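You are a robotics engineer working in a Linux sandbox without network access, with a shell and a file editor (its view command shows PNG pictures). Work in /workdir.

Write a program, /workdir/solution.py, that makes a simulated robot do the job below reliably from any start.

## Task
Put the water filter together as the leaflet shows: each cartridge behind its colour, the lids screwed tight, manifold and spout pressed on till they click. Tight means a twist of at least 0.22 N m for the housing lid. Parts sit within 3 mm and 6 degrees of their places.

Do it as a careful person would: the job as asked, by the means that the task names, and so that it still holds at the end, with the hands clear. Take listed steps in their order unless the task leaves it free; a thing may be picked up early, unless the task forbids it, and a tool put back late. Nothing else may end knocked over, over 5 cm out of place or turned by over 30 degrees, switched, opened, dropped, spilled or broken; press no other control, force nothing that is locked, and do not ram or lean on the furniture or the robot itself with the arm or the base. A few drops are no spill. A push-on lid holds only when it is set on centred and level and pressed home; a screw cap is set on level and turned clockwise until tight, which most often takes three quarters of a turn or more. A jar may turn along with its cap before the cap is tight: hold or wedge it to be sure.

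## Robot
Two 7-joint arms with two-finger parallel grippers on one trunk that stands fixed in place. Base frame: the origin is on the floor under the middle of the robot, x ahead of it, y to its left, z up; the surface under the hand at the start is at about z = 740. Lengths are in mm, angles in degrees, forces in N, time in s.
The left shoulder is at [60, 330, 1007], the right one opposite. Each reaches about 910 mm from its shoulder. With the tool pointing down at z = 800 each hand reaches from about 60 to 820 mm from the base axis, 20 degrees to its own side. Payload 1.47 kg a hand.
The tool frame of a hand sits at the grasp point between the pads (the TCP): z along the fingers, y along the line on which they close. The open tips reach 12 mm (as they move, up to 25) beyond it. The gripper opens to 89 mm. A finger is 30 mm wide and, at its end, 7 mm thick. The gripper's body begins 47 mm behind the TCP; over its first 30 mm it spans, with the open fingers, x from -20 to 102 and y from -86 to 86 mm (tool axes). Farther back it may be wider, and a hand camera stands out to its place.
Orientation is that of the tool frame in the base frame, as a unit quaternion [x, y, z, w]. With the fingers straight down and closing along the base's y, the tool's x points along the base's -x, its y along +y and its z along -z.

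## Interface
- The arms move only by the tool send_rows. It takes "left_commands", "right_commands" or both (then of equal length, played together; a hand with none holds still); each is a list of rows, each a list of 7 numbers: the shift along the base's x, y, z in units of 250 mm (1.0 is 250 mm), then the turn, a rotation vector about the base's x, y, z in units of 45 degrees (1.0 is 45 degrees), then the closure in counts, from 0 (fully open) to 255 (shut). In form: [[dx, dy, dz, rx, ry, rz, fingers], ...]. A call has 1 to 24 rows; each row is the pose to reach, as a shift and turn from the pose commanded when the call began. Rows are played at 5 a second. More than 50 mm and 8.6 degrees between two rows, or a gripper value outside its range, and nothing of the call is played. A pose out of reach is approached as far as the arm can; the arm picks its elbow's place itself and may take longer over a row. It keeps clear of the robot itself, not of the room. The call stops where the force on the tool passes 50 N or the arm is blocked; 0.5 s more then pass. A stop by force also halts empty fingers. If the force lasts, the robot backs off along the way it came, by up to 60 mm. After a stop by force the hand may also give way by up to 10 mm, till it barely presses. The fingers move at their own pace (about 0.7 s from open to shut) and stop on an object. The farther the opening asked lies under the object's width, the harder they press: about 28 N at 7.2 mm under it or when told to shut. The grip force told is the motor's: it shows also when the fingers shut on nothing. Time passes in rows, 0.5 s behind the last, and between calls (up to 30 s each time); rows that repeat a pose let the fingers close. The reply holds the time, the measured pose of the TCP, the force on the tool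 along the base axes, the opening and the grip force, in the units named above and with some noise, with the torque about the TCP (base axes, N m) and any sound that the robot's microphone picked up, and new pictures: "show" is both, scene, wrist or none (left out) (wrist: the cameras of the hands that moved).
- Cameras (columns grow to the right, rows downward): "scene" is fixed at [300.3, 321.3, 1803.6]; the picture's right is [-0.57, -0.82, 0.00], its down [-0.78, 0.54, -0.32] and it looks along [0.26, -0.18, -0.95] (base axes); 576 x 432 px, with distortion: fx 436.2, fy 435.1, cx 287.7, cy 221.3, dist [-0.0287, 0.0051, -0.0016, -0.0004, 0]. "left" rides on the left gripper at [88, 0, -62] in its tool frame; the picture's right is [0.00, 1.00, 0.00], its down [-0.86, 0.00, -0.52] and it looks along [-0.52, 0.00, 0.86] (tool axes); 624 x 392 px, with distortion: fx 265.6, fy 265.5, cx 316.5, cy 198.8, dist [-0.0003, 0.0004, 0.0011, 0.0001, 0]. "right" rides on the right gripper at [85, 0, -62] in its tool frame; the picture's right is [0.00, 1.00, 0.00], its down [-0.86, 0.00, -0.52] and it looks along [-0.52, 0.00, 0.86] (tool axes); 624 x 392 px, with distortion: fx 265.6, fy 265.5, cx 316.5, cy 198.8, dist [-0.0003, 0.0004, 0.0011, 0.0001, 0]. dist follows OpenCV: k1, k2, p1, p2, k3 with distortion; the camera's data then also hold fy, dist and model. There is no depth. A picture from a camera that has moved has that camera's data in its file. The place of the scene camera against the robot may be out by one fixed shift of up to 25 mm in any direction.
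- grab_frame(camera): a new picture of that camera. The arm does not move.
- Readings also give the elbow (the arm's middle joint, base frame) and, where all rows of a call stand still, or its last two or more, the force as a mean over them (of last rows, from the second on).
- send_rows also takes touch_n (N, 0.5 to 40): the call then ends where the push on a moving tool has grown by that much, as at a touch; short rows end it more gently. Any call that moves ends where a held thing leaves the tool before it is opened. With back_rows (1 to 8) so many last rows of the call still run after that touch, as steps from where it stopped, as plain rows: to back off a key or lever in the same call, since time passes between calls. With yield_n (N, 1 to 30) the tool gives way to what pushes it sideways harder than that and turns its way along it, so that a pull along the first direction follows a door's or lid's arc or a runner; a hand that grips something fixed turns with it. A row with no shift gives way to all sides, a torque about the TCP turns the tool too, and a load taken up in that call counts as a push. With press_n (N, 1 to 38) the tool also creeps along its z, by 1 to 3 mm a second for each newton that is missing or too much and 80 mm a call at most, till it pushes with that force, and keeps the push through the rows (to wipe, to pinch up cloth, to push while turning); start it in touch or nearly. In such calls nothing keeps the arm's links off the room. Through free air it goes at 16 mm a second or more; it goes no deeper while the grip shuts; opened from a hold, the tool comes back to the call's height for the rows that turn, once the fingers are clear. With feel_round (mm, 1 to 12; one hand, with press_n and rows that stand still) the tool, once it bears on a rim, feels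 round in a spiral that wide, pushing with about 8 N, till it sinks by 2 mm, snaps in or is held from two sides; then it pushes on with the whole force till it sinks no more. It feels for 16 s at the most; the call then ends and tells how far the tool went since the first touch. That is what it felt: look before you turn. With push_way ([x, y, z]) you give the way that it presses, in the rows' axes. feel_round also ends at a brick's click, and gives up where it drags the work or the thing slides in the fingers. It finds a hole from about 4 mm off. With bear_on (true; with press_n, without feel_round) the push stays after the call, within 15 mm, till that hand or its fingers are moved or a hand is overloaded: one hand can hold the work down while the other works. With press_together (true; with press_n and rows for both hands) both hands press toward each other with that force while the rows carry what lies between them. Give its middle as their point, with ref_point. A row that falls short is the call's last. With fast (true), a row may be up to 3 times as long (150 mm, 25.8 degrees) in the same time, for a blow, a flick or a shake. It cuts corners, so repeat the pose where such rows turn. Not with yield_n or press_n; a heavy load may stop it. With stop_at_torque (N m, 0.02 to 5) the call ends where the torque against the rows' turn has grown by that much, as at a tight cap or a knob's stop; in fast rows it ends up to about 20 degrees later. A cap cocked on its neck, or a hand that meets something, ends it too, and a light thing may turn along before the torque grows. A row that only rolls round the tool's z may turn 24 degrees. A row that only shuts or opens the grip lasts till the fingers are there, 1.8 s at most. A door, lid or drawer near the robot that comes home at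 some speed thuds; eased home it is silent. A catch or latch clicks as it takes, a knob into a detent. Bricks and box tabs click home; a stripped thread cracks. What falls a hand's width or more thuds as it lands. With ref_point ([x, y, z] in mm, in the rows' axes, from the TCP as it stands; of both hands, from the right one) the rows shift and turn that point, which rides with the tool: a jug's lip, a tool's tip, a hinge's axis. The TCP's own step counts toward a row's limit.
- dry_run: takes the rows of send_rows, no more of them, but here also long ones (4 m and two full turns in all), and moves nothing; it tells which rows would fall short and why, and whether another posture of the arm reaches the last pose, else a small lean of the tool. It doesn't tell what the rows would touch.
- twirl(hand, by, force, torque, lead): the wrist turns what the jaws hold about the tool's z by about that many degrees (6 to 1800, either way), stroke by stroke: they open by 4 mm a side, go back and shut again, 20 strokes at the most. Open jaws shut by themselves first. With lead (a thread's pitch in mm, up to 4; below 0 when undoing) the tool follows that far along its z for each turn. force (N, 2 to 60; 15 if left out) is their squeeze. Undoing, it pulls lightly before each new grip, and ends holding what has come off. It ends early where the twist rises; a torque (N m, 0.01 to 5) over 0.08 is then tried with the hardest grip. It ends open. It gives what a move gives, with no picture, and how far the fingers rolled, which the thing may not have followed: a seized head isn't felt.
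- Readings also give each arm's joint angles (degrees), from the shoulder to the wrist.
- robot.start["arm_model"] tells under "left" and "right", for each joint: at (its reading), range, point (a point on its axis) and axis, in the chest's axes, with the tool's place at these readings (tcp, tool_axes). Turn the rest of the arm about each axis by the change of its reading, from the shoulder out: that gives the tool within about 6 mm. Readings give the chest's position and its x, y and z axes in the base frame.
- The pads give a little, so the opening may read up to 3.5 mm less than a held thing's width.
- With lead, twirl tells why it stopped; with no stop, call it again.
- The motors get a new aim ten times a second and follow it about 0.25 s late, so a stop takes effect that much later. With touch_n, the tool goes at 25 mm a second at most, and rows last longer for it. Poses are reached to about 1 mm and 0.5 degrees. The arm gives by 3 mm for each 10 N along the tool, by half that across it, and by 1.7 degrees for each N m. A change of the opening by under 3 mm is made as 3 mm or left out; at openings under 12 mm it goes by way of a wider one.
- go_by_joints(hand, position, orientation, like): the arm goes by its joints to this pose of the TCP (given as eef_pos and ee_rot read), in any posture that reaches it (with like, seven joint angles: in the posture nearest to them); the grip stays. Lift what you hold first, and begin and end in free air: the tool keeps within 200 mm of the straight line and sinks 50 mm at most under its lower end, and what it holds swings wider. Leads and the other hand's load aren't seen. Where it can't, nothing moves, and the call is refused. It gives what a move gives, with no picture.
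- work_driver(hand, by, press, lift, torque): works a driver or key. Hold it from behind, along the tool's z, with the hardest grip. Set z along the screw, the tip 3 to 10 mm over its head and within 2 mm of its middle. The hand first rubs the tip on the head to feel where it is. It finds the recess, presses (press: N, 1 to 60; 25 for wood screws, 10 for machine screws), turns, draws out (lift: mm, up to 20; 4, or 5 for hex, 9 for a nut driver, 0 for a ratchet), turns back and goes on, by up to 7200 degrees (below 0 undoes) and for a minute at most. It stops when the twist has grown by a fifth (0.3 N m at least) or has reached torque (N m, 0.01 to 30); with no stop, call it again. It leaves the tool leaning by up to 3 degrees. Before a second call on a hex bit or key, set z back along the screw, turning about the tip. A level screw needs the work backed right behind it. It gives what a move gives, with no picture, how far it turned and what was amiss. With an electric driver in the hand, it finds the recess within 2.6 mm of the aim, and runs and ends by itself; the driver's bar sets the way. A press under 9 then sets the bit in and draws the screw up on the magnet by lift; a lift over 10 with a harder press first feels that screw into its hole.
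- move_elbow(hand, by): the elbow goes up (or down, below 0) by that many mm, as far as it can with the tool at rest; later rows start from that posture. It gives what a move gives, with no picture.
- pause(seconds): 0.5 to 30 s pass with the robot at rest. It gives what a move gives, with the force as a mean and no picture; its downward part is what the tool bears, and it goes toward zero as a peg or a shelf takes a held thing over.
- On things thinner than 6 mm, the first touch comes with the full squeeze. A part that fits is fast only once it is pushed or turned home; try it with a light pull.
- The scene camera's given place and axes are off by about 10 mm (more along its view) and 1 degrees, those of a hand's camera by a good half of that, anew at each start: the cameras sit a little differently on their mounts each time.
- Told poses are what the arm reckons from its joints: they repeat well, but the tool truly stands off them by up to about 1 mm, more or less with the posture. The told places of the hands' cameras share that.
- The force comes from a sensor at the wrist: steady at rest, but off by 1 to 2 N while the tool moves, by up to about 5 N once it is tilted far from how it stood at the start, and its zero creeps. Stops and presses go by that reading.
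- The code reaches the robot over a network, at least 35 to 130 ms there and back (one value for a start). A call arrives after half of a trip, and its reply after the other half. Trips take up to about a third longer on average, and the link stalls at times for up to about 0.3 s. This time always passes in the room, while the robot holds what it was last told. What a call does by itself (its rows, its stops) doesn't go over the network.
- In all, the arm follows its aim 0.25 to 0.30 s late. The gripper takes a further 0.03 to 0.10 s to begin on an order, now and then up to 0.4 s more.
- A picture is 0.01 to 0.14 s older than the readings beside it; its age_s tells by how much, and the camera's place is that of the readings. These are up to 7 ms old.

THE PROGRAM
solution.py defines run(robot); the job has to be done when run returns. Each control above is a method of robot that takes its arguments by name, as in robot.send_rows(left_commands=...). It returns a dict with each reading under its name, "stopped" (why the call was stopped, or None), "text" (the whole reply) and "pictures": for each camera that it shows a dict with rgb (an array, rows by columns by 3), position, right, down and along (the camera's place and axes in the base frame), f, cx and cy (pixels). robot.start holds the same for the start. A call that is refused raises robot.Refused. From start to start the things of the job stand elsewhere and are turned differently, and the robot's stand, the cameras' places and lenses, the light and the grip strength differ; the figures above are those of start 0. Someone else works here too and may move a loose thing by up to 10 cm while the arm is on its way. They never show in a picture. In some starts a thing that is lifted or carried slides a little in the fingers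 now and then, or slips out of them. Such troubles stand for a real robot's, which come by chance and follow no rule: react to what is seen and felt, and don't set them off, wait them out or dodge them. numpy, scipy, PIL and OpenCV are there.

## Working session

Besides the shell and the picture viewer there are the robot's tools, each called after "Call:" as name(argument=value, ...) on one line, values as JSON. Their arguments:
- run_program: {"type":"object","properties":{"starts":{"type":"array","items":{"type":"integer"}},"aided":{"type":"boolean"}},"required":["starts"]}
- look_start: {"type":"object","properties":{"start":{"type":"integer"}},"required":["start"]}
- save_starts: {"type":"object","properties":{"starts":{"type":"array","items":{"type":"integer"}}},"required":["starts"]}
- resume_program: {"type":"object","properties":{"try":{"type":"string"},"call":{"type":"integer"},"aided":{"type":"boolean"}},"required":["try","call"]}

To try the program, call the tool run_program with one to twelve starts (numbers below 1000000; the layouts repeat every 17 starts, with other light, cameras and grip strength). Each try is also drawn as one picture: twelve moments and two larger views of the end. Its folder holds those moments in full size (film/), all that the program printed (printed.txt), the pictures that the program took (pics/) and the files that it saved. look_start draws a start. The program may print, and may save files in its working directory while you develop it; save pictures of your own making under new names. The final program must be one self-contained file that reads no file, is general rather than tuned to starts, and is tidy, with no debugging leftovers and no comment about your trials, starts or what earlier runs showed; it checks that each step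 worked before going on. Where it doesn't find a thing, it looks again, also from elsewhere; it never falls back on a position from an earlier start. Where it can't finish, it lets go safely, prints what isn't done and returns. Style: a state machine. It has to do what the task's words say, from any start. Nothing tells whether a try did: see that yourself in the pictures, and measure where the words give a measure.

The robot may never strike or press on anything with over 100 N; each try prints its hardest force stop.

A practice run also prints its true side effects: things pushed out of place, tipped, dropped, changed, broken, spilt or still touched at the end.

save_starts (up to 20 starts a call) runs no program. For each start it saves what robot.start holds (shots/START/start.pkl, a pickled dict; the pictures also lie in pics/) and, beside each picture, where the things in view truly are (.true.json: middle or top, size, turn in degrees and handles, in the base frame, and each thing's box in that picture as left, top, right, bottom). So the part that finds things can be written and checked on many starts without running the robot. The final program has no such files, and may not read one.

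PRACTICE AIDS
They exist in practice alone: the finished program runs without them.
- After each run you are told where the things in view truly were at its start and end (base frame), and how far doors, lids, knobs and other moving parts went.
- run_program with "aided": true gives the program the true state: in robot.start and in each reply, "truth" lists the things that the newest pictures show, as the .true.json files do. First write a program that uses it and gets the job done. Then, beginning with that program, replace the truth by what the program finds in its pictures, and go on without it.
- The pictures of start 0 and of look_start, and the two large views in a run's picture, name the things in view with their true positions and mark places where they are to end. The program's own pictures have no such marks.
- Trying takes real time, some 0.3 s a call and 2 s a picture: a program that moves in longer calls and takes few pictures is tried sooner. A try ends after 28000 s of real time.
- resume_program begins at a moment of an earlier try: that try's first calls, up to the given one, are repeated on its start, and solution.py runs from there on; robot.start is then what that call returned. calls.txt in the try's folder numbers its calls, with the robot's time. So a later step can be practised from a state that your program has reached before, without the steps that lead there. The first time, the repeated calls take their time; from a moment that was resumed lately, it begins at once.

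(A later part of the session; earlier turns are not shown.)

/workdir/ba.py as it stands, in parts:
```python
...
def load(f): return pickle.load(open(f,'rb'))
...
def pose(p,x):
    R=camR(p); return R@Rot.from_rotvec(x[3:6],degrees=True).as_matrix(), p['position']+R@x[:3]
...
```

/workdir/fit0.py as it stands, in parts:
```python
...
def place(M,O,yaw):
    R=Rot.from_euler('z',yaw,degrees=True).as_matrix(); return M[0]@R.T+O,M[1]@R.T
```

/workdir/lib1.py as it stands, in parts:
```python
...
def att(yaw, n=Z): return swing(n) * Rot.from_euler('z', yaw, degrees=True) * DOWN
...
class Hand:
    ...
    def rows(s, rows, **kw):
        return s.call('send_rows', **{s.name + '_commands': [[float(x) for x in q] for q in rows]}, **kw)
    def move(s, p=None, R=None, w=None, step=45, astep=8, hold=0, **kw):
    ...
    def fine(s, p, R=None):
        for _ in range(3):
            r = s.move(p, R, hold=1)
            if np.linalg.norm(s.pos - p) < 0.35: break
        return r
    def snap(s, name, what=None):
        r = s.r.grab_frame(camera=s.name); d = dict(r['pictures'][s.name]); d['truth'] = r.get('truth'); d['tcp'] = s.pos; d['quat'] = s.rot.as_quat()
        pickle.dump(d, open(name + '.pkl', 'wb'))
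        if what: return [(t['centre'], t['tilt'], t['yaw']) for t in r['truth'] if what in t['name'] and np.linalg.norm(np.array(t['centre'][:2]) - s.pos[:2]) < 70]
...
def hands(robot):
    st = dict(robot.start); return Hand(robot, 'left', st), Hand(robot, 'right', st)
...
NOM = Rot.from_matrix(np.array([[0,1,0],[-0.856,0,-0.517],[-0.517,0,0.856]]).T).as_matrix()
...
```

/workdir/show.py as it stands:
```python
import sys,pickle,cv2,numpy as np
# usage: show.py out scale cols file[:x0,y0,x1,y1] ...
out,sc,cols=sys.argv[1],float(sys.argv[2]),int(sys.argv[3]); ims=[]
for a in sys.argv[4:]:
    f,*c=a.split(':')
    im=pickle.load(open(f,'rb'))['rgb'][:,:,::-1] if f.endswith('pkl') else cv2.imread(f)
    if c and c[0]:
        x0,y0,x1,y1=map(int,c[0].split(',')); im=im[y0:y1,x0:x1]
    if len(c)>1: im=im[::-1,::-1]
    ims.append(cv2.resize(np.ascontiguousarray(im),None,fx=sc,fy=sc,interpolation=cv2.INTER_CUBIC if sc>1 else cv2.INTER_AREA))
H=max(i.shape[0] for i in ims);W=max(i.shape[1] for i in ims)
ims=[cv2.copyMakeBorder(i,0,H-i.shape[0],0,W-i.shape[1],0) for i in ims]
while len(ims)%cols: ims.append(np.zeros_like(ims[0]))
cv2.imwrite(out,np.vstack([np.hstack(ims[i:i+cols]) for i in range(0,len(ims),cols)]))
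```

```bash
cd /workdir
cat > t.py <<'EOF'
import json,glob,numpy as np
def things(s):
    T={}
    for f in glob.glob(f'shots/{s}/pics/*.true.json'):
        for t in json.load(open(f))['things']: T[(t['name'],tuple(t['centre']))]=t
    return list(T.values())
def reach(p,side):
    d=np.hypot(p[0]-60,p[1]-330*side); return round(652-np.hypot(d-76,p[2]+247-1007))
if __name__=='__main__':
  for s in range(17):
    T=things(s); g=lambda n:[t for t in T if n in t['name']]
    b=g('filter base')[0]; a=np.radians(b['yaw']); U=np.array([np.cos(a),np.sin(a)]); V=np.array([-U[1],U[0]]); B=np.array(b['centre'][:2])
    print(s,'base',b['centre'][:2],b['yaw'],end=' ')
    for side in (1,-1): print('LR'[side<0],[reach([*(B+u*U+7*V),z],side) for u,z in ((-105,915),(-20,915),(65,915),(10,940),(125,1005))],end=' ')
    print()
    tr=g('lid tray')
    if tr:
        tr=tr[0]; a=np.radians(tr['yaw']); U=np.array([np.cos(a),np.sin(a)]); V=np.array([-U[1],U[0]]); B=np.array(tr['centre'][:2])
        print('    tray',tr['centre'][:2],tr['yaw'],end=' ')
        for t in g('spout')+g('manif')+g('housing lid'):
            d=np.array(t['centre'][:2])-B; print(t['name'][-5:],(round(d@U),round(d@V)),round((t['yaw']-tr['yaw']+180)%360-180),t['tilt'],[reach([*t['centre'][:2],850 if 'spout' in t['name'] else 830],sd) for sd in (1,-1)],end='; ')
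        print()
EOF
python t.py
```

```text
0 base [575.0, 155.0] -92.0 L [172, 158, 132, 142, 75] R [-79, -17, 40, -3, 46] 
    tray [635.0, -160.0] -90.0 spout (-4, 90) -90 1 [-101, 34]; ifold (0, 15) 0 0 [-42, 109]; g lid (-83, -75) 0 0 [79, 163]; g lid (0, -75) 0 0 [24, 195]; g lid (83, -75) 0 0 [-36, 215]; 
1 base [570.0, -1.0] -82.0 L [153, 105, 50, 79, -19] R [44, 85, 116, 89, 98] 
    tray [561.0, -309.0] -88.0 spout (-4, 89) -90 1 [-142, 130]; ifold (0, 15) 0 0 [-96, 206]; g lid (-83, -75) 0 0 [23, 286]; g lid (0, -75) 0 0 [-46, 295]; g lid (83, -75) 0 0 [-118, 287]; 
2 base [499.0, 55.0] -91.0 L [220, 187, 144, 164, 76] R [44, 103, 155, 114, 150] 
    tray [535.0, -260.0] -90.0 spout (-4, 90) -90 1 [-91, 150]; ifold (0, 15) 0 0 [-42, 227]; g lid (-83, -75) 0 0 [78, 293]; g lid (0, -75) 0 0 [11, 315]; g lid (94, -61) -121 0 [-75, 306]; 
3 base [572.0, 159.0] -94.0 L [172, 161, 138, 146, 83] R [-82, -18, 42, -3, 49] 
    tray [582.0, -165.0] -89.0 spout (-4, 90) -90 1 [-61, 85]; ifold (-1, 15) 0 0 [-5, 161]; g lid (-78, -92) 173 0 [124, 230]; g lid (0, -75) 0 0 [56, 246]; g lid (83, -75) 0 0 [-8, 266]; 
4 base [574.0, 50.0] -97.0 L [142, 120, 88, 102, 30] R [-10, 50, 104, 62, 104] 
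    tray [579.0, -263.0] -91.0 spout (-3, 90) -90 1 [-127, 108]; ifold (1, 15) 0 0 [-74, 185]; g lid (-83, -74) 0 0 [47, 251]; g lid (0, -75) 0 0 [-16, 272]; g lid (83, -75) 0 0 [-83, 278]; 
5 base [557.0, 190.0] -88.0 L [199, 184, 157, 167, 98] R [-89, -28, 28, -14, 33] 
    tray [585.0, -110.0] -90.0 spout (-4, 90) -90 1 [-32, 67]; ifold (0, 15) 0 0 [28, 140]; g lid (-102, -74) 70 0 [159, 169]; g lid (0, -75) 0 0 [94, 221]; g lid (102, -90) 92 0 [29, 271]; 
6 base [452.0, 198.0] -91.0 L [291, 279, 253, 261, 186] R [-39, 30, 96, 47, 105] 
    tray [485.0, -110.0] -90.0 spout (-4, 90) -90 1 [46, 158]; ifold (0, 15) 0 0 [101, 230]; g lid (-80, -48) -25 0 [201, 240]; g lid (0, -75) 0 0 [161, 307]; g lid (83, -75) 0 0 [94, 344]; 
7 base [576.0, 38.0] -91.0 L [146, 115, 74, 94, 12] R [3, 56, 102, 66, 96] 
    tray [585.0, -260.0] -90.0 spout (-4, 90) -90 1 [-127, 101]; ifold (0, 15) 0 0 [-75, 178]; g lid (-97, -72) 27 0 [54, 239]; g lid (0, -75) 0 0 [-18, 266]; g lid (83, -75) 0 0 [-85, 271]; 
8 base [631.0, 99.0] -94.0 L [107, 89, 62, 74, 8] R [-80, -23, 29, -10, 32] 
    tray [668.0, -210.0] -86.0 spout (-4, 90) -90 1 [-153, 12]; ifold (0, 15) 0 0 [-99, 89]; g lid (-83, -74) 0 0 [23, 159]; g lid (0, -74) 0 0 [-39, 177]; g lid (82, -75) 0 0 [-102, 183]; 
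9 base [435.0, 160.0] -90.0 L [304, 283, 249, 262, 177] R [2, 70, 133, 85, 138] 
    tray [473.0, -160.0] -94.0 spout (-4, 90) -90 1 [18, 189]; ifold (0, 15) 0 0 [72, 262]; g lid (-83, -75) 0 0 [194, 291]; g lid (0, -75) 0 0 [132, 339]; g lid (83, -75) 0 0 [66, 375]; 
10 base [476.0, 207.0] -88.0 L [275, 261, 233, 243, 168] R [-56, 10, 71, 25, 79] 
    tray [465.0, -101.0] -93.0 spout (-4, 89) -90 1 [65, 175]; ifold (0, 14) 0 0 [122, 245]; g lid (-75, -59) 14 0 [225, 256]; g lid (1, -75) 0 0 [182, 317]; g lid (84, -76) 0 0 [118, 362]; 
11 base [496.0, 101.0] -97.0 L [226, 208, 177, 189, 114] R [7, 74, 136, 89, 140] 
    tray [525.0, -214.0] -90.0 spout (-4, 90) -90 1 [-52, 152]; ifold (0, 15) 0 0 [-1, 228]; g lid (-83, -74) 0 0 [119, 283]; g lid (0, -75) 0 0 [55, 314]; g lid (83, -75) 0 0 [-14, 329]; 
12 base [561.0, 95.0] -90.0 L [178, 152, 115, 132, 53] R [-24, 33, 84, 45, 83] 
    tray [577.0, -216.0] -90.0 spout (-5, 90) -89 1 [-91, 102]; ifold (0, 15) 0 0 [-38, 179]; g lid (-89, -51) -18 0 [71, 214]; g lid (8, -56) -176 0 [3, 249]; g lid (88, -57) -176 0 [-59, 261]; 
13 base [591.0, 56.0] -87.0 L [145, 111, 69, 90, 5] R [-15, 35, 77, 44, 70] 
    tray [616.0, -259.0] -84.0 spout (-4, 90) -90 1 [-142, 71]; ifold (0, 15) 0 0 [-94, 147]; g lid (-83, -75) 0 0 [26, 227]; g lid (-1, -74) 0 0 [-42, 236]; g lid (83, -75) 0 0 [-113, 232]; 
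14 base [526.0, 10.0] -88.0 L [185, 144, 95, 120, 26] R [60, 111, 154, 119, 142] 
    tray [518.0, -311.0] -95.0 spout (-5, 90) -89 1 [-123, 171]; ifold (0, 15) 0 0 [-73, 249]; g lid (-83, -75) 0 0 [48, 316]; g lid (1, -75) 0 0 [-17, 336]; g lid (87, -61) 176 0 [-96, 326]; 
15 base [561.0, 197.0] -93.0 L [187, 180, 161, 166, 106] R [-102, -37, 25, -21, 35] 
    tray [585.0, -110.0] -90.0 spout (-4, 90) -90 1 [-32, 67]; ifold (0, 15) 0 0 [28, 140]; g lid (-97, -49) -149 0 [137, 151]; g lid (0, -75) 0 0 [94, 221]; g lid (88, -51) -143 0 [15, 230]; 
16 base [497.0, 112.0] -90.0 L [240, 214, 176, 192, 109] R [5, 66, 122, 79, 122] 
    tray [528.0, -190.0] -92.0 spout (-4, 90) -89 1 [-40, 144]; ifold (0, 15) 0 0 [14, 220]; g lid (-82, -76) 0 0 [136, 267]; g lid (1, -75) 0 0 [74, 303]; g lid (84, -74) 0 0 [7, 325]; 
```

```bash
cd /workdir && tail -3 runs/016_start0/calls.txt; cat > solution.py <<'EOF'
import sys; sys.path.insert(0, '/workdir')
from lib1 import *
def tr(h, name):
    r = h.r.grab_frame(camera=h.name)
    return [(t['name'][:8], t['centre'], t['tilt'], t['yaw'], t['foot_top_z']) for t in r['truth'] if any(n in t['name'] for n in name)]
def run(robot):
    L, R = hands(robot)
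    L.move([480, 420, 1000], att(60))
    c = np.array([725, -189, 746.]); gz = 45 + 25
    R.move([650, -180, 930], att(0), w=30); R.snap('s0')
    R.move([660, -189, 880], att(0)); R.snap('s00')
    R.move([690, -189, 930], att(-90)); R.snap('s1')
    R.move(c + Z * 135); R.snap('s2')
    r = R.move(c + Z * gz, touch_n=3); print(R.b(r)); R.snap('s3')
    r = R.move(w=0, hold=3); print('grip', R.b(r), tr(R, ['spout'])); R.snap('s4')
    r = R.move(c + Z * 120); print(R.b(r)); R.snap('s5'); print(tr(R, ['spout']))
    R.move([620, -150, 1020]); 
    P = np.array([583, 144, 740]) + 115 * np.array([-0.058, -0.998, 0]); Q = att(-3.3)
    R.move(P + Z * 280, Q); R.snap('s6')
    R.fine(P + Z * (183 + 8 + gz), Q); R.snap('s7'); print(R.pos, tr(R, ['spout']))
    r = R.move(P + Z * (165 + gz), step=2, touch_n=3); print('down', R.b(r), tr(R, ['spout', 'base'])); R.snap('s8')
    for k in range(12):
        F = np.array(r['right_ft_force']); d = np.array([F[0] * .15, F[1] * .15, -1.2])
        r = R.rows([list(d / 250) + [0, 0, 0, 255]] * 2); print(R.b(r))
        if 'snap' in r['text']: break
    print(tr(R, ['spout', 'base']))
    R.move(w=30, hold=2); R.move(R.pos + Z * 60); R.snap('s9'); print(tr(R, ['spout', 'base']))
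EOF
```

```text
274 561.3 s grab_frame
275 562.5 s send_rows
276 562.7 s grab_frame
```

Call:
resume_program(try="016_start0", call=276, aided=true)

```text
start 0: the program ran to its end; ended at 608 s after 43 calls; force stops 0; side effects: none; picture: runs/017_start0/film.png
truly, at the start (base frame, mm): water filter base middle [575.0, 155.0, 817.0], turned -92.0 degrees; sediment cartridge middle [714.0, 459.0, 796.0], turned 179.0 degrees; sealing ring middle [535.0, 516.0, 753.0], turned -47.0 degrees; carbon cartridge middle [695.0, 377.0, 796.0], turned -90.0 degrees; sealing ring middle [491.0, 352.0, 754.0], turned 102.0 degrees; mineral cartridge middle [698.0, 625.0, 790.0], turned -11.0 degrees; sealing ring middle [600.0, 359.0, 753.0], turned -48.0 degrees; housing lid middle [560.0, -77.0, 772.0], turned -90.0 degrees; housing lid middle [560.0, -160.0, 772.0], turned -90.0 degrees; housing lid middle [560.0, -243.0, 772.0], turned -90.0 degrees; pipe manifold middle [650.0, -160.0, 767.0], turned -90.0 degrees; swivel spout middle [725.0, -156.0, 795.0], turned -180.0 degrees; filter lid tray middle [635.0, -160.0, 758.0], turned -90.0 degrees; water filter leaflet middle [892.0, 156.0, 873.0], turned -90.0 degrees
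truly, at the end (base frame, mm): water filter base middle [575.0, 155.0, 817.0], turned -93.0 degrees; sediment cartridge middle [591.0, 259.0, 820.0], turned 148.0 degrees; carbon cartridge middle [585.0, 174.0, 820.0], turned -125.0 degrees; sealing ring middle [491.0, 352.0, 754.0], turned 102.0 degrees; mineral cartridge middle [580.0, 89.0, 820.0], turned -57.0 degrees; sealing ring middle [580.0, 90.0, 837.0], turned 62.0 degrees; housing lid middle [590.0, 259.0, 867.0], turned 112.0 degrees; housing lid middle [585.0, 174.0, 866.0], turned 116.0 degrees; housing lid middle [580.0, 90.0, 866.0], turned 87.0 degrees; pipe manifold middle [583.0, 144.0, 902.0], turned -93.0 degrees; swivel spout middle [539.0, 29.0, 957.0], turned -90.0 degrees; cartridge tray middle [635.0, 460.0, 748.0], turned -90.0 degrees; filter lid tray middle [636.0, -160.0, 758.0], turned -90.0 degrees; water filter leaflet middle [892.0, 156.0, 873.0], turned -90.0 degrees
[725.7,-189.6,816.7] [-0.1,-0.2,0.7] [0.02,-0.01,0.0] 29.9 0.0 None 
grip [725.2,-189.7,816.6] [-1.3,-0.8,1.0] [-0.03,0.07,0.0] 9.9 27.2 None  [('swivel s', [725.0, -156.0, 795.0], 0, -178.0, [745.0, 845.0])]
[725.3,-188.1,865.7] [0.0,-0.1,-0.7] [0.0,0.0,-0.01] 9.9 27.2 None 
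[('swivel s', [725.0, -155.0, 844.0], 0, -178.0, [795.0, 894.0])]
[ 576.1   29.3 1000.8] [('swivel s', [543.0, 30.0, 979.0], 1, -92.0, [930.0, 1029.0])]
down [575.8,29.9,981.2] [-0.5,0.0,1.2] [0.04,0.02,0.01] 9.9 28.1 stopped in row 12 (right hand): the force on the tool changed by as mu  [('water fi', [575.0, 155.0, 817.0], 0, -93.0, [740.0, 893.0]), ('swivel s', [543.0, 31.0, 960.0], 0, -92.0, [910.0, 1009.0])]
[575.7,29.9,981.1] [-0.3,-0.2,2.6] [0.02,0.03,0.01] 9.9 28.1 None 
[575.7,30.0,981.1] [-0.5,-0.4,4.3] [0.03,0.03,0.01] 9.9 27.8 None 
[575.7,30.0,981.0] [-0.7,-0.6,5.5] [0.0,0.04,0.0] 9.9 27.6 None 
[575.6,30.1,981.0] [-1.0,-1.0,6.7] [0.0,0.08,0.01] 9.9 28.0 None 
[575.8,30.1,981.0] [-2.5,-1.3,9.3] [-0.02,0.19,0.0] 9.9 27.7 None 
[575.5,29.9,980.9] [-1.0,-0.6,9.9] [0.02,0.1,0.01] 9.9 27.5 None 
[575.4,29.8,980.9] [-0.9,-0.6,10.8] [0.02,0.08,0.01] 9.9 27.8 None 
[575.4,29.8,980.9] [-1.2,-0.7,12.1] [-0.01,0.11,0.01] 9.9 28.0 None 
[575.3,29.8,980.9] [-1.4,-1.0,13.4] [-0.02,0.14,0.01] 9.9 28.5 None 
[575.3,29.9,980.8] [-2.2,-1.6,15.8] [-0.07,0.18,0.01] 9.9 28.2 None 
[575.3,29.9,980.8] [-2.6,-1.9,17.1] [-0.1,0.2,0.01] 9.9 27.5 None 
[574.9,29.7,980.9] [-1.9,-1.3,17.9] [-0.01,0.18,0.01] 9.9 28.3 None 
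[('water fi', [575.0, 155.0, 817.0], 0, -93.0, [740.0, 893.0]), ('swivel s', [542.0, 31.0, 959.0], 1, -92.0, [909.0, 1009.0])]
[('water fi', [575.0, 155.0, 817.0], 0, -93.0, [740.0, 893.0]), ('swivel s', [539.0, 29.0, 957.0], 6, -90.0, [904.0, 1011.0])]
```

```bash
cd /workdir && cat runs/017_start0/printed.txt; python show.py tmp/a.png 0.67 3 runs/017_start0/s{0,00,1,2,3,5,6,7,9}.pkl::r
```

```text
[725.7,-189.6,816.7] [-0.1,-0.2,0.7] [0.02,-0.01,0.0] 29.9 0.0 None 
grip [725.2,-189.7,816.6] [-1.3,-0.8,1.0] [-0.03,0.07,0.0] 9.9 27.2 None  [('swivel s', [725.0, -156.0, 795.0], 0, -178.0, [745.0, 845.0])]
[725.3,-188.1,865.7] [0.0,-0.1,-0.7] [0.0,0.0,-0.01] 9.9 27.2 None 
[('swivel s', [725.0, -155.0, 844.0], 0, -178.0, [795.0, 894.0])]
[ 576.1   29.3 1000.8] [('swivel s', [543.0, 30.0, 979.0], 1, -92.0, [930.0, 1029.0])]
down [575.8,29.9,981.2] [-0.5,0.0,1.2] [0.04,0.02,0.01] 9.9 28.1 stopped in row 12 (right hand): the force on the tool changed by as mu  [('water fi', [575.0, 155.0, 817.0], 0, -93.0, [740.0, 893.0]), ('swivel s', [543.0, 31.0, 960.0], 0, -92.0, [910.0, 1009.0])]
[575.7,29.9,981.1] [-0.3,-0.2,2.6] [0.02,0.03,0.01] 9.9 28.1 None 
[575.7,30.0,981.1] [-0.5,-0.4,4.3] [0.03,0.03,0.01] 9.9 27.8 None 
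[575.7,30.0,981.0] [-0.7,-0.6,5.5] [0.0,0.04,0.0] 9.9 27.6 None 
[575.6,30.1,981.0] [-1.0,-1.0,6.7] [0.0,0.08,0.01] 9.9 28.0 None 
[575.8,30.1,981.0] [-2.5,-1.3,9.3] [-0.02,0.19,0.0] 9.9 27.7 None 
[575.5,29.9,980.9] [-1.0,-0.6,9.9] [0.02,0.1,0.01] 9.9 27.5 None 
[575.4,29.8,980.9] [-0.9,-0.6,10.8] [0.02,0.08,0.01] 9.9 27.8 None 
[575.4,29.8,980.9] [-1.2,-0.7,12.1] [-0.01,0.11,0.01] 9.9 28.0 None 
[575.3,29.8,980.9] [-1.4,-1.0,13.4] [-0.02,0.14,0.01] 9.9 28.5 None 
[575.3,29.9,980.8] [-2.2,-1.6,15.8] [-0.07,0.18,0.01] 9.9 28.2 None 
[575.3,29.9,980.8] [-2.6,-1.9,17.1] [-0.1,0.2,0.01] 9.9 27.5 None 
[574.9,29.7,980.9] [-1.9,-1.3,17.9] [-0.01,0.18,0.01] 9.9 28.3 None 
[('water fi', [575.0, 155.0, 817.0], 0, -93.0, [740.0, 893.0]), ('swivel s', [542.0, 31.0, 959.0], 1, -92.0, [909.0, 1009.0])]
[('water fi', [575.0, 155.0, 817.0], 0, -93.0, [740.0, 893.0]), ('swivel s', [539.0, 29.0, 957.0], 6, -90.0, [904.0, 1011.0])]
```

View /workdir/tmp/a.png

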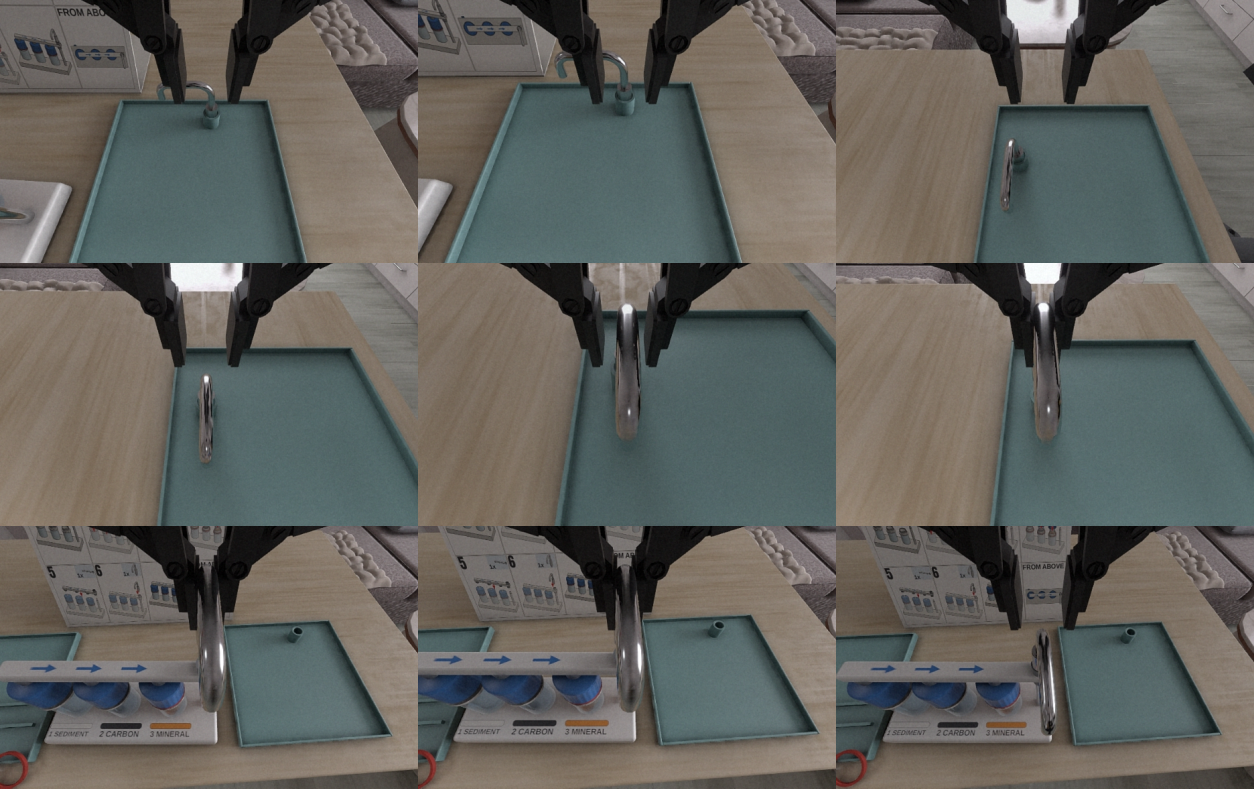

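```bash
cd /workdir && tail -22 runs/017_start0/calls.txt | head -8; cat > solution.py <<'EOF'
import sys; sys.path.insert(0, '/workdir')
from lib1 import *
def tr(h, name):
    r = h.r.grab_frame(camera=h.name)
    return [(t['name'][:8], t['centre'], t['tilt'], t['yaw'], t['foot_top_z']) for t in r['truth'] if any(n in t['name'] for n in name)]
def run(robot):
    L, R = hands(robot); r = robot.start; R.grip = 255
    for k in range(16):
        F = np.array(r['right_ft_force']); d = np.array([F[0] * .4 - .35, F[1] * .4 - .25, -3])
        r = R.rows([list(d / 250) + [0, 0, 0, 255]] * 2); print(R.b(r))
        if 'snap' in r['text'] or r['right_ft_force'][2] > 43: break
    print(tr(R, ['spout', 'base']))
    R.move(w=30, hold=2); print(R.b(R.state)); R.move(R.pos + Z * 80); print(R.b(R.state)); R.snap('s9'); print(tr(R, ['spout', 'base']))
    R.move([450, 20, 1000], att(0)); R.snap('s10')
EOF
```

```text
298 587.8 s grab_frame
299 587.9 s grab_frame
300 591.0 s send_rows
301 591.1 s grab_frame
302 591.3 s grab_frame
303 592.4 s send_rows
304 593.5 s send_rows
305 594.6 s send_rows
```

Call:
resume_program(try="017_start0", call=300, aided=true)

```text
start 0: the program ran to its end; ended at 604 s after 14 calls; force stops 0; side effects: none; picture: runs/018_start0/film.png
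truly, at the start (base frame, mm): water filter base middle [575.0, 155.0, 817.0], turned -92.0 degrees; sediment cartridge middle [714.0, 459.0, 796.0], turned 179.0 degrees; sealing ring middle [535.0, 516.0, 753.0], turned -47.0 degrees; carbon cartridge middle [695.0, 377.0, 796.0], turned -90.0 degrees; sealing ring middle [491.0, 352.0, 754.0], turned 102.0 degrees; mineral cartridge middle [698.0, 625.0, 790.0], turned -11.0 degrees; sealing ring middle [600.0, 359.0, 753.0], turned -48.0 degrees; housing lid middle [560.0, -77.0, 772.0], turned -90.0 degrees; housing lid middle [560.0, -160.0, 772.0], turned -90.0 degrees; housing lid middle [560.0, -243.0, 772.0], turned -90.0 degrees; pipe manifold middle [650.0, -160.0, 767.0], turned -90.0 degrees; swivel spout middle [725.0, -156.0, 795.0], turned -180.0 degrees; filter lid tray middle [635.0, -160.0, 758.0], turned -90.0 degrees; water filter leaflet middle [892.0, 156.0, 873.0], turned -90.0 degrees
truly, at the end (base frame, mm): water filter base middle [575.0, 155.0, 817.0], turned -93.0 degrees; sediment cartridge middle [591.0, 259.0, 820.0], turned 148.0 degrees; carbon cartridge middle [585.0, 174.0, 820.0], turned -125.0 degrees; sealing ring middle [491.0, 352.0, 754.0], turned 102.0 degrees; mineral cartridge middle [580.0, 89.0, 820.0], turned -57.0 degrees; sealing ring middle [580.0, 90.0, 837.0], turned 62.0 degrees; housing lid middle [590.0, 259.0, 867.0], turned 112.0 degrees; housing lid middle [585.0, 174.0, 866.0], turned 116.0 degrees; housing lid middle [580.0, 90.0, 866.0], turned 87.0 degrees; pipe manifold middle [583.0, 144.0, 902.0], turned -93.0 degrees; swivel spout middle [543.0, 31.0, 959.0], turned -92.0 degrees; cartridge tray middle [635.0, 460.0, 748.0], turned -90.0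 degrees; filter lid tray middle [636.0, -160.0, 758.0], turned -90.0 degrees
[575.9,29.7,981.2] [-1.0,-0.7,4.6] [0.02,0.08,0.0] 9.9 28.2 None 
[575.6,29.4,981.1] [-0.6,-0.3,7.9] [0.04,0.1,0.01] 9.9 27.5 None 
[575.2,29.3,980.9] [-0.7,0.3,11.0] [0.05,0.08,0.01] 9.9 28.2 None 
[574.9,29.3,980.9] [-0.3,-0.4,14.5] [-0.01,0.08,0.02] 9.9 27.5 None 
[574.8,29.5,980.8] [-1.0,-1.2,18.1] [-0.04,0.11,0.02] 9.9 28.2 None 
[574.4,29.4,980.8] [-0.6,-0.6,20.2] [-0.01,0.1,0.02] 9.9 27.8 None 
[574.3,29.0,979.7] [1.0,1.1,22.5] [-0.09,0.15,-0.01] 9.9 28.2 None heard: snap
[('water fi', [575.0, 155.0, 817.0], 0, -93.0, [740.0, 893.0]), ('swivel s', [542.0, 30.0, 958.0], 1, -92.0, [908.0, 1008.0])]
[574.5,29.1,979.9] [-0.1,0.0,0.4] [-0.02,0.0,-0.01] 29.6 0.0 None 
[571.7,26.8,1038.6] [0.2,-0.5,-0.4] [0.05,0.03,-0.01] 29.6 0.0 None 
[('water fi', [575.0, 155.0, 817.0], 0, -93.0, [740.0, 893.0]), ('swivel s', [543.0, 31.0, 959.0], 0, -92.0, [909.0, 1008.0])]
```

```bash
cd /workdir
python - <<'EOF'
import pickle,numpy as np
s=pickle.load(open('/workdir/shots/3/start.pkl','rb'))
print(s.keys())
m=s['arm_model']; print(m['left'])
for k in range(0,17,4):
    s=pickle.load(open(f'/workdir/shots/{k}/start.pkl','rb'))
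    from scipy.spatial.transform import Rotation as Rot
    for h in ('left','right'):
        p=s['pictures'][h]; R=Rot.from_quat(s[h+'_ee_rot']).as_matrix()
        print(k,h,(R.T@(np.array(p['position'])-s[h+'_eef_pos'])).round(1),(R.T@p['along']).round(4),(R.T@p['right']).round(4),p['f'],p['cx'],p['dist'],s['chest position'])
EOF
python show.py tmp/a.png 0.4 5 shots/{0..16}/pics/000_left.png::r
```

```text
dict_keys(['stopped', 'text', 'time', 'left_eef_pos', 'left_ee_rot', 'left_ft_force', 'left_ft_torque', 'left_opening', 'left_gripper_force', 'left_joint angles', 'left_elbow', 'right_eef_pos', 'right_ee_rot', 'right_ft_force', 'right_ft_torque', 'right_opening', 'right_gripper_force', 'right_joint angles', 'right_elbow', 'chest position', 'chest axes', 'pictures', 'arm_model'])
{'at': [-27.35, -15.57, 5.69, 122.76, 1.68, 72.73, 157.62], 'range': [[-175.0, 175.0], [-116.0, 118.0], [-175.0, 175.0], [-3.0, 181.0], [-175.0, 175.0], [-95.0, 178.0], [-175.0, 175.0]], 'point': [[60.0, 330.0, 0.0], [60.0, 330.0, 0.0], [-9.8, 293.9, 282.3], [37.3, 312.4, 296.3], [361.9, 443.4, 268.6], [361.9, 443.4, 268.6], [432.2, 472.2, 171.6]], 'axis': [[0.0, 0.0, -1.0], [-0.4594, 0.8882, 0.0], [0.2384, 0.1233, -0.9633], [-0.3723, 0.9277, 0.0266], [-0.8833, -0.3629, 0.2967], [-0.3805, 0.9248, -0.0014], [-0.0007, 0.0012, 1.0]], 'slides': [False, False, False, False, False, False, False], 'tcp': [432.3, 472.0, 21.8], 'tool_axes': [[-1.0, 0.0003, -0.0007], [0.0003, 1.0, -0.0012], [0.0007, -0.0012, -1.0]]}
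0 left [ 88.2  -0.8 -62.1] [-5.183e-01  1.000e-04  8.552e-01] [-1.e-04  1.e+00 -2.e-04] 265.6 316.5 [-0.0003  0.0004  0.0011  0.0001  0.    ] [-0.1, -0.2, 1007.0]
0 right [ 86.5   0.5 -62.1] [-5.179e-01  1.000e-04  8.554e-01] [-3.e-04  1.e+00 -3.e-04] 265.6 316.5 [-0.0003  0.0004  0.0011  0.0001  0.    ] [-0.1, -0.2, 1007.0]
4 left [ 87.    0.1 -63.2] [-0.5174 -0.0016  0.8558] [4.0e-04 1.0e+00 2.2e-03] 265.6 316.5 [-0.0003  0.0004  0.0011  0.0001  0.    ] [-0.2, 0.2, 1007.0]
4 right [ 86.5   1.1 -63.5] [-0.5168 -0.0022  0.8561] [-5.0e-04  1.0e+00  2.3e-03] 265.6 316.5 [-0.0003  0.0004  0.0011  0.0001  0.    ] [-0.2, 0.2, 1007.0]
8 left [ 86.2  -0.6 -63.1] [-5.173e-01 -8.000e-04  8.558e-01] [-1.1e-03  1.0e+00  3.0e-04] 265.6 316.5 [-0.0003  0.0004  0.0011  0.0001  0.    ] [-0.3, 0.1, 1007.0]
8 right [ 87.5  -0.3 -63.3] [-5.171e-01  2.000e-04  8.559e-01] [-1.2e-03  1.0e+00 -9.0e-04] 265.6 316.5 [-0.0003  0.0004  0.0011  0.0001  0.    ] [-0.3, 0.1, 1007.0]
12 left [ 85.5   0.3 -63.3] [-0.5165 -0.0022  0.8563] [-0.0014  1.      0.0016] 265.6 316.5 [-0.0003  0.0004  0.0011  0.0001  0.    ] [-0.1, 0.0, 1007.1]
12 right [ 85.9  -1.4 -63.6] [-0.5183 -0.0028  0.8552] [-0.002  1.     0.002] 265.6 316.5 [-0.0003  0.0004  0.0011  0.0001  0.    ] [-0.1, 0.0, 1007.1]
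16 left [ 86.5  -0.5 -63.2] [-5.157e-01  4.000e-04  8.567e-01] [ 8.e-04  1.e+00 -1.e-04] 265.6 316.5 [-0.0003  0.0004  0.0011  0.0001  0.    ] [-0.1, -0.1, 1007.3]
16 right [ 87.5   0.5 -63.3] [-5.157e-01  3.000e-04  8.568e-01] [0.002 1.    0.001] 265.6 316.5 [-0.0003  0.0004  0.0011  0.0001  0.    ] [-0.1, -0.1, 1007.3]
```

View /workdir/tmp/a.png

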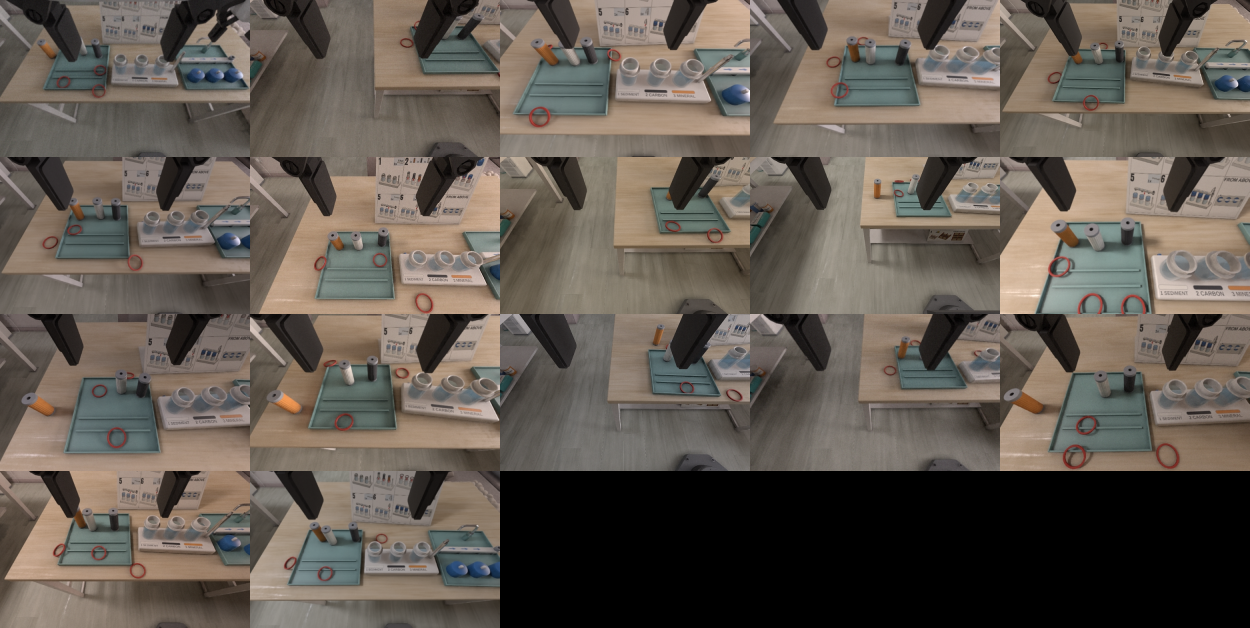

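```bash
cd /workdir && python - <<'EOF'
from lib1 import *
import glob
for f in sorted(glob.glob('runs/003_start0/right_*.pkl'))[:12]+sorted(glob.glob('runs/003_start0/left_*.pkl'))[:8]:
    p=pickle.load(open(f,'rb')); Rc=np.array([p['right'],p['down'],p['along']]).T; R=Rot.from_quat(p['quat']).as_matrix()
    R2=Rc@NOM.T
    print(f[-12:],p['tcp'],(R2.T@(np.array(p['position'])-p['tcp'])).round(2),Rot.from_matrix(R.T@R2).as_rotvec(degrees=True).round(2), np.array(p['position']).round(3))
EOF
```

```text
right_00.pkl [557.8 131.  999.4] [ 86.55   0.44 -61.63] [ 0.03 -0.07 -0.05] [ 471.3  131.4 1061.1]
right_01.pkl [563.8 131.4 989.6] [ 8.679e+01 -4.000e-02 -6.195e+01] [-0.06 -0.1   0.01] [ 476.9  131.3 1051.4]
right_02.pkl [564.  130.7 988.4] [ 86.58   0.13 -62.34] [-0.03 -0.03 -0.  ] [ 477.4  130.8 1050.7]
right_03.pkl [599.2  59.7 939.7] [ 86.38   0.43 -62.23] [-0.04 -0.14  0.01] [ 512.8   60.1 1001.9]
right_04.pkl [598.4 115.1 939.9] [ 86.37   0.39 -61.89] [-0.09 -0.13  0.08] [ 511.9  115.3 1001.6]
right_05.pkl [579.8 100.  940. ] [ 85.71   0.56 -62.2 ] [ 0.03 -0.17 -0.05] [ 518.3   40.1 1002. ]
right_06.pkl [577.1  99.2 939.6] [ 85.69   0.36 -62.12] [0.03 0.   0.04] [ 532.7   25.9 1001.7]
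right_07.pkl [577.5 138.9 938.8] [ 8.616e+01  4.000e-02 -6.233e+01] [ 0.   -0.07 -0.04] [ 491.4  140.4 1001.2]
right_08.pkl [500.4 150.  900. ] [ 86.2    0.36 -62.64] [-0.04 -0.    0.04] [394.4 150.8 910.9]
right_09.pkl [489.2 150.2 860.6] [ 85.67   0.16 -63.08] [-0.03 -0.06  0.08] [388.6 150.  826. ]
right_10.pkl [490.7  60.  879.4] [ 8.586e+01 -8.000e-02 -6.299e+01] [ 0.06 -0.08  0.03] [387.1  60.5 854.8]
right_11.pkl [559.6  60.7 999.9] [ 86.31  -0.11 -62.08] [-0.03  0.01  0.03] [ 472.8   60.  1061.3]
/left_00.pkl [559.8 200.9 999.1] [ 88.39  -0.78 -62.11] [-0.05 -0.01  0.02] [ 471.4  200.1 1061.2]
/left_01.pkl [600.2 159.5 940. ] [ 87.88  -0.52 -61.94] [-0.07 -0.03  0.  ] [ 512.3  158.9 1001.9]
/left_02.pkl [600.2 260.6 939.6] [ 88.19  -0.5  -61.93] [-0.08 -0.02 -0.  ] [ 512.   260.  1001.5]
/left_03.pkl [580.3 199.8 940.1] [ 88.25  -0.41 -61.92] [-0.07 -0.08 -0.02] [ 517.4  261.8 1001.9]
/left_04.pkl [578.  199.4 939.8] [ 87.79  -0.32 -61.75] [-0.17  0.02 -0.04] [ 525.8  270.3 1001.2]
/left_05.pkl [580.  140.4 940.1] [ 88.48  -0.37 -62.26] [ 0.   -0.17  0.04] [ 517.9   77.5 1002.5]
/left_06.pkl [499.9 149.8 900.2] [ 87.86  -0.7  -62.08] [-0.   -0.07 -0.  ] [392.7 149.3 909.2]
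/left_07.pkl [640.  420.4 920.3] [ 88.13  -0.56 -62.27] [-0.06 -0.13 -0.02] [552.1 419.7 982.9]
```

```bash
mkdir -p /workdir/src && cd /workdir && cat > src/a_motion.py <<'EOF'
"""Puts the water filter together: cartridges, sealing rings, lids, manifold, spout.

Lengths are in mm, angles in degrees, forces in N. Every part's own frame has its origin in the
middle of its foot and z along its axis.
"""
import itertools
import math

import cv2
import numpy as np
from scipy.optimize import least_squares
from scipy.spatial.transform import Rotation

TABLE = 740.0
X, Y, Z = np.eye(3)


class Trouble(Exception):
    """A step did not work."""


# ---------------------------------------------------------------------------------------------
# Geometry
# ---------------------------------------------------------------------------------------------

def norm(v):
    return float(np.linalg.norm(v))


def unit(v):
    return np.asarray(v, float) / max(norm(v), 1e-9)


def turn(vector):
    """Rotation matrix of a rotation vector in degrees."""
    return cv2.Rodrigues(np.radians(np.asarray(vector, float)))[0]


def turn_vector(matrix):
    return Rotation.from_matrix(matrix).as_rotvec(degrees=True)


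def swing(a, b):
    """Rotation vector of the shortest turn from direction a to direction b."""
    axis = np.cross(a, b)
    return unit(axis) * math.degrees(math.atan2(norm(axis), np.dot(a, b)))


def bearing(v):
    return math.degrees(math.atan2(v[1], v[0]))


def heading(angle):
    return np.array([math.cos(math.radians(angle)), math.sin(math.radians(angle)), 0.0])


def wrap(angle):
    return (angle + 180) % 360 - 180


class Pose:
    """A rigid placement; `a @ b` chains two of them, `a @ points` carries points."""

    def __init__(self, p=(0, 0, 0), R=np.eye(3)):
        self.p, self.R = np.array(p, float), R

    def __matmul__(self, other):
        if isinstance(other, Pose):
            return Pose(self @ other.p, self.R @ other.R)
        return np.asarray(other, float) @ self.R.T + self.p

    def __add__(self, shift):
        return Pose(self.p + shift, self.R)

    def inverse(self):
        return Pose(-self.p @ self.R, self.R.T)

    def nudged(self, step):
        """Shifted by step[:3] and turned about its origin by step[3:], in the outer axes."""
        return Pose(self.p + step[:3], turn(step[3:]) @ self.R)

    def at_height(self, z):
        return Pose([self.p[0], self.p[1], z], self.R)

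    @property
    def tilt(self):
        return norm(swing(Z, self.R[:, 2]))


DOWN = np.diag([-1.0, 1.0, -1.0])


def attitude(yaw, lean=(0, 0, 0)):
    """The tool pointing down, turned by yaw and then leaned by a level rotation vector."""
    return turn(lean) @ turn(Z * yaw) @ DOWN


def yaw_and_lean(R):
    lean = swing(Z, -R[:, 2])
    return bearing(turn(-lean) @ -R[:, 0]), lean


# ---------------------------------------------------------------------------------------------
# The robot
# ---------------------------------------------------------------------------------------------

FULLY_OPEN = 88.7
CAMERA = Pose([87, 0, -62], turn(Y * -31.15) @ turn(Z * 90))
TWISTS = (28, 322)


def tip_length(opening):
    """How far the finger tips stand beyond the TCP."""
    return float(np.interp(opening, [0, 5.4, 18.7, 33.3, 47.3, 61.2, 74.8, 88.7],
                           [23.7, 24.3, 24.4, 24.1, 22.7, 20.3, 16.8, 11.6]))


class Arm:
    """One arm with its gripper and its camera.

    Its twist is the tool's yaw as the wrist feels it: counted from the line that leads away from
    the shoulder, in the sense in which the last joint has room.
    """

    def __init__(self, robot, name, readings):
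        self.robot, self.name, self.readings = robot, name, readings
        self.side = 1 if name == 'left' else -1
        self.shoulder = np.array([60.0, 330.0 * self.side, 1007.0])
        self.width = FULLY_OPEN
        self.camera = CAMERA

    def read(self, what):
        return self.readings[f'{self.name}_{what}']

    @property
    def pose(self):
        return Pose(self.read('eef_pos'), Rotation.from_quat(self.read('ee_rot')).as_matrix())

    @property
    def opening(self):
        return self.read('opening')

    @property
    def force(self):
        return np.array(self.read('ft_force'), float)

    def azimuth(self, point):
        return bearing(point - self.shoulder)

    def yaw_for(self, twist, point):
        return self.azimuth(point) + self.side * twist

    def twist(self, pose):
        return self.side * (yaw_and_lean(pose.R)[0] - self.azimuth(pose.p)) % 360

    def spare_reach(self, pose):
        """How much farther the wrist could stretch than this pose asks."""
        axis = pose.R[:, 2]
        flange = pose.p - 247 * axis - self.shoulder
        wrist = flange - 76 * unit(flange - axis * np.dot(flange, axis))
        return 648 - norm(wrist)

    def within_reach(self, pose):
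        """The pose, drawn toward the shoulder as far as need be."""
        inward = -heading(self.azimuth(pose.p))
        for _ in range(80):
            if self.spare_reach(pose) >= 0:
                break
            pose = pose + inward * 5
        return pose

    def command(self, control, **options):
        reply = getattr(self.robot, control)(**options)
        self.readings.update(reply)
        return reply

    def send(self, steps, **options):
        """Plays (shift, turn vector) steps, all counted from the pose last commanded."""
        count = int(np.clip(round((FULLY_OPEN - self.width) / 0.347), 0, 255))
        rows = [[float(x) for x in (*np.divide(shift, 250), *np.divide(angle, 45))] + [count]
                for shift, angle in steps]
        return self.command('send_rows', **{f'{self.name}_commands': rows}, **options)

    def set_width(self, width):
        self.width = width
        self.send([(np.zeros(3), np.zeros(3))] * 2)

    def go(self, goal, stride=40.0, touch=None):
        """Moves straight to a pose; tells whether it got there without a stop."""
        start = self.pose
        (yaw, lean), (_, last_lean) = yaw_and_lean(start.R), yaw_and_lean(goal.R)
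        twist = self.twist(start)
        twist += 360 * round((self.read('joint angles')[6] + 165 - twist) / 360)
        last_twist = (self.twist(goal) + 10) % 360 - 10
        roll = self.side * (last_twist - twist) + self.azimuth(goal.p) - self.azimuth(start.p)
        count = math.ceil(max(norm(goal.p - start.p) / stride,
                              math.hypot(roll, norm(last_lean - lean)) / 7.5, 1))
        way = [Pose(start.p + (goal.p - start.p) * share,
                    attitude(yaw + roll * share, lean + (last_lean - lean) * share))
               for share in np.arange(1, count + 1) / count]
        options = {'touch_n': touch} if touch else {}
        for first in range(0, count, 22):
            leg = way[first:first + 22]
            reply = self.send([(q.p - start.p, turn_vector(q.R @ start.R.T)) for q in leg], **options)
            if reply['stopped']:
                return False
            start = leg[-1]
        return True

    def settle(self, goal, point=np.zeros(3)):
        """Moves to a pose until a point that rides with the tool is closely in its place."""
        for _ in range(4):
            self.go(goal)
            if norm(self.pose @ point - goal @ point) < 0.4:
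                break

    def travel(self, goal, height):
        """Rises to a safe height, crosses over and comes down on the goal."""
        here = self.pose
        way = [self.within_reach(goal.at_height(max(height, goal.p[2])))]
        if here.p[2] < height - 5:
            way.insert(0, self.within_reach(here.at_height(height)))
        if norm(way[-1].p - goal.p) > 1:
            way.append(goal)
        return all(self.go(pose) for pose in way)

    def look(self):
        picture = self.robot.grab_frame(camera=self.name)['pictures'][self.name]
        return View(picture, self)
EOF
cat > collect.py <<'EOF'
import sys; sys.path.insert(0, '/workdir')
from src.a_motion import *
import pickle, json, glob, time
def run(robot):
    rd = dict(robot.start); L, R = Arm(robot, 'left', rd), Arm(robot, 'right', rd); T = {}
    def note(tr):
        for t in tr: T[(t['name'], tuple(t['centre']))] = t
    note(rd['truth'])
    def snap(a, name):
        r = robot.grab_frame(camera=a.name); d = dict(r['pictures'][a.name]); d['tcp'] = a.pose.p; d['quat'] = a.read('ee_rot'); d['arm'] = a.name; d['opening'] = a.opening
        note(r['truth']); d['truth'] = list(T.values()); pickle.dump(d, open(f'{a.name[0]}_{name}.pkl', 'wb'))
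        if 'out of reach' in rd['text'] or rd['stopped']: print(name, rd['text'][-300:])
        print(name, a.pose.p, round(a.twist(a.pose)), a.read('joint angles'), round(a.spare_reach(a.pose)))
    def hover(a, p, tw, lean=(0,0,0)):
        p = np.array(p, float); q = a.within_reach(Pose(p, attitude(a.yaw_for(tw, p), lean))); return q
    g = lambda n: [t for t in T.values() if n in t['name']]
    def calib(a):
        b = g('filter base')[0]; B = Pose([*b['centre'][:2], TABLE], turn(Z * b['yaw'])); y0 = b['yaw'] + 90
        P = B @ [22, -33, 200]
        f = a.yaw_for(28, P); f = y0 if a.side * (y0 - f) > 0 else f
        for k, (yaw, dz, lean) in enumerate(((f, 80, 0), (f, -10, 22), (f, 0, 0), (y0 + 90 * a.side, 0, 0), (y0 + 275 * a.side, 0, 0))):
            q = a.within_reach(Pose(P + dz * Z - heading(yaw) * (25 + 2.5 * lean), attitude(yaw, -lean * heading(yaw + 90))))
            a.travel(q, 935); snap(a, f'cal{k}')
    R.travel(hover(R, [400, -300, 1070], 28), 1000); snap(R, 'sv0')
    L.travel(hover(L, [430, 110, 1070], 28), 1000); snap(L, 'sv0')
    calib(L)
    L.travel(hover(L, [430, 330, 1070], 28), 1000); snap(L, 'sv1')
    L.travel(hover(L, [520, 520, 1070], 28), 1000); snap(L, 'sv2')
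    for t in g(' cartridge'):
        p = np.array(t['centre']); p[2] = 940
        for k, tw in enumerate((28, 110)): L.travel(hover(L, p, tw), 935); snap(L, f"{t['name'][:3]}{k}")
    for i, t in enumerate(g('ring')):
        p = np.array(t['centre']); p[2] = 925
        for k, tw in enumerate((28, 110) if i % 2 == 0 else (110, 28)): L.travel(hover(L, p, tw), 920); snap(L, f"ring{i}{k}")
    L.travel(hover(L, [400, 450, 1070], 28), 1000)
    R.travel(hover(R, [480, -130, 1070], 28), 1000); snap(R, 'sv1')
    calib(R)
    for i, t in enumerate(g('housing lid')[:2]):
        p = np.array(t['centre']); p[2] = 890
        R.travel(hover(R, p, 28 + 70 * i), 920); snap(R, f"lid{i}")
    t = g('manifold')[0]; p = np.array(t['centre']); p[2] = 900
    for k, yaw in enumerate((t['yaw'], -30)): R.travel(R.within_reach(Pose(p, attitude(yaw))), 900); snap(R, f'man{k}')
    t = g('spout')[0]; p = np.array(t['centre']) + [0, -33, 0]; p[2] = 900
    for k, yaw in enumerate((-30, -130)): R.travel(R.within_reach(Pose(p, attitude(yaw))), 900); snap(R, f'sp{k}')
EOF
cp collect.py solution.py; python -c "
from src.a_motion import *
print(CAMERA.R.T, yaw_and_lean(attitude(40,[10,5,0])))"
```

```text
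[[ 5.24036161e-17  1.00000000e+00  3.16742872e-17]
 [-8.55815998e-01  6.12323400e-17 -5.17280366e-01]
 [-5.17280366e-01  0.00000000e+00  8.55815998e-01]] (39.99999999999999, array([10.,  5., -0.]))
```

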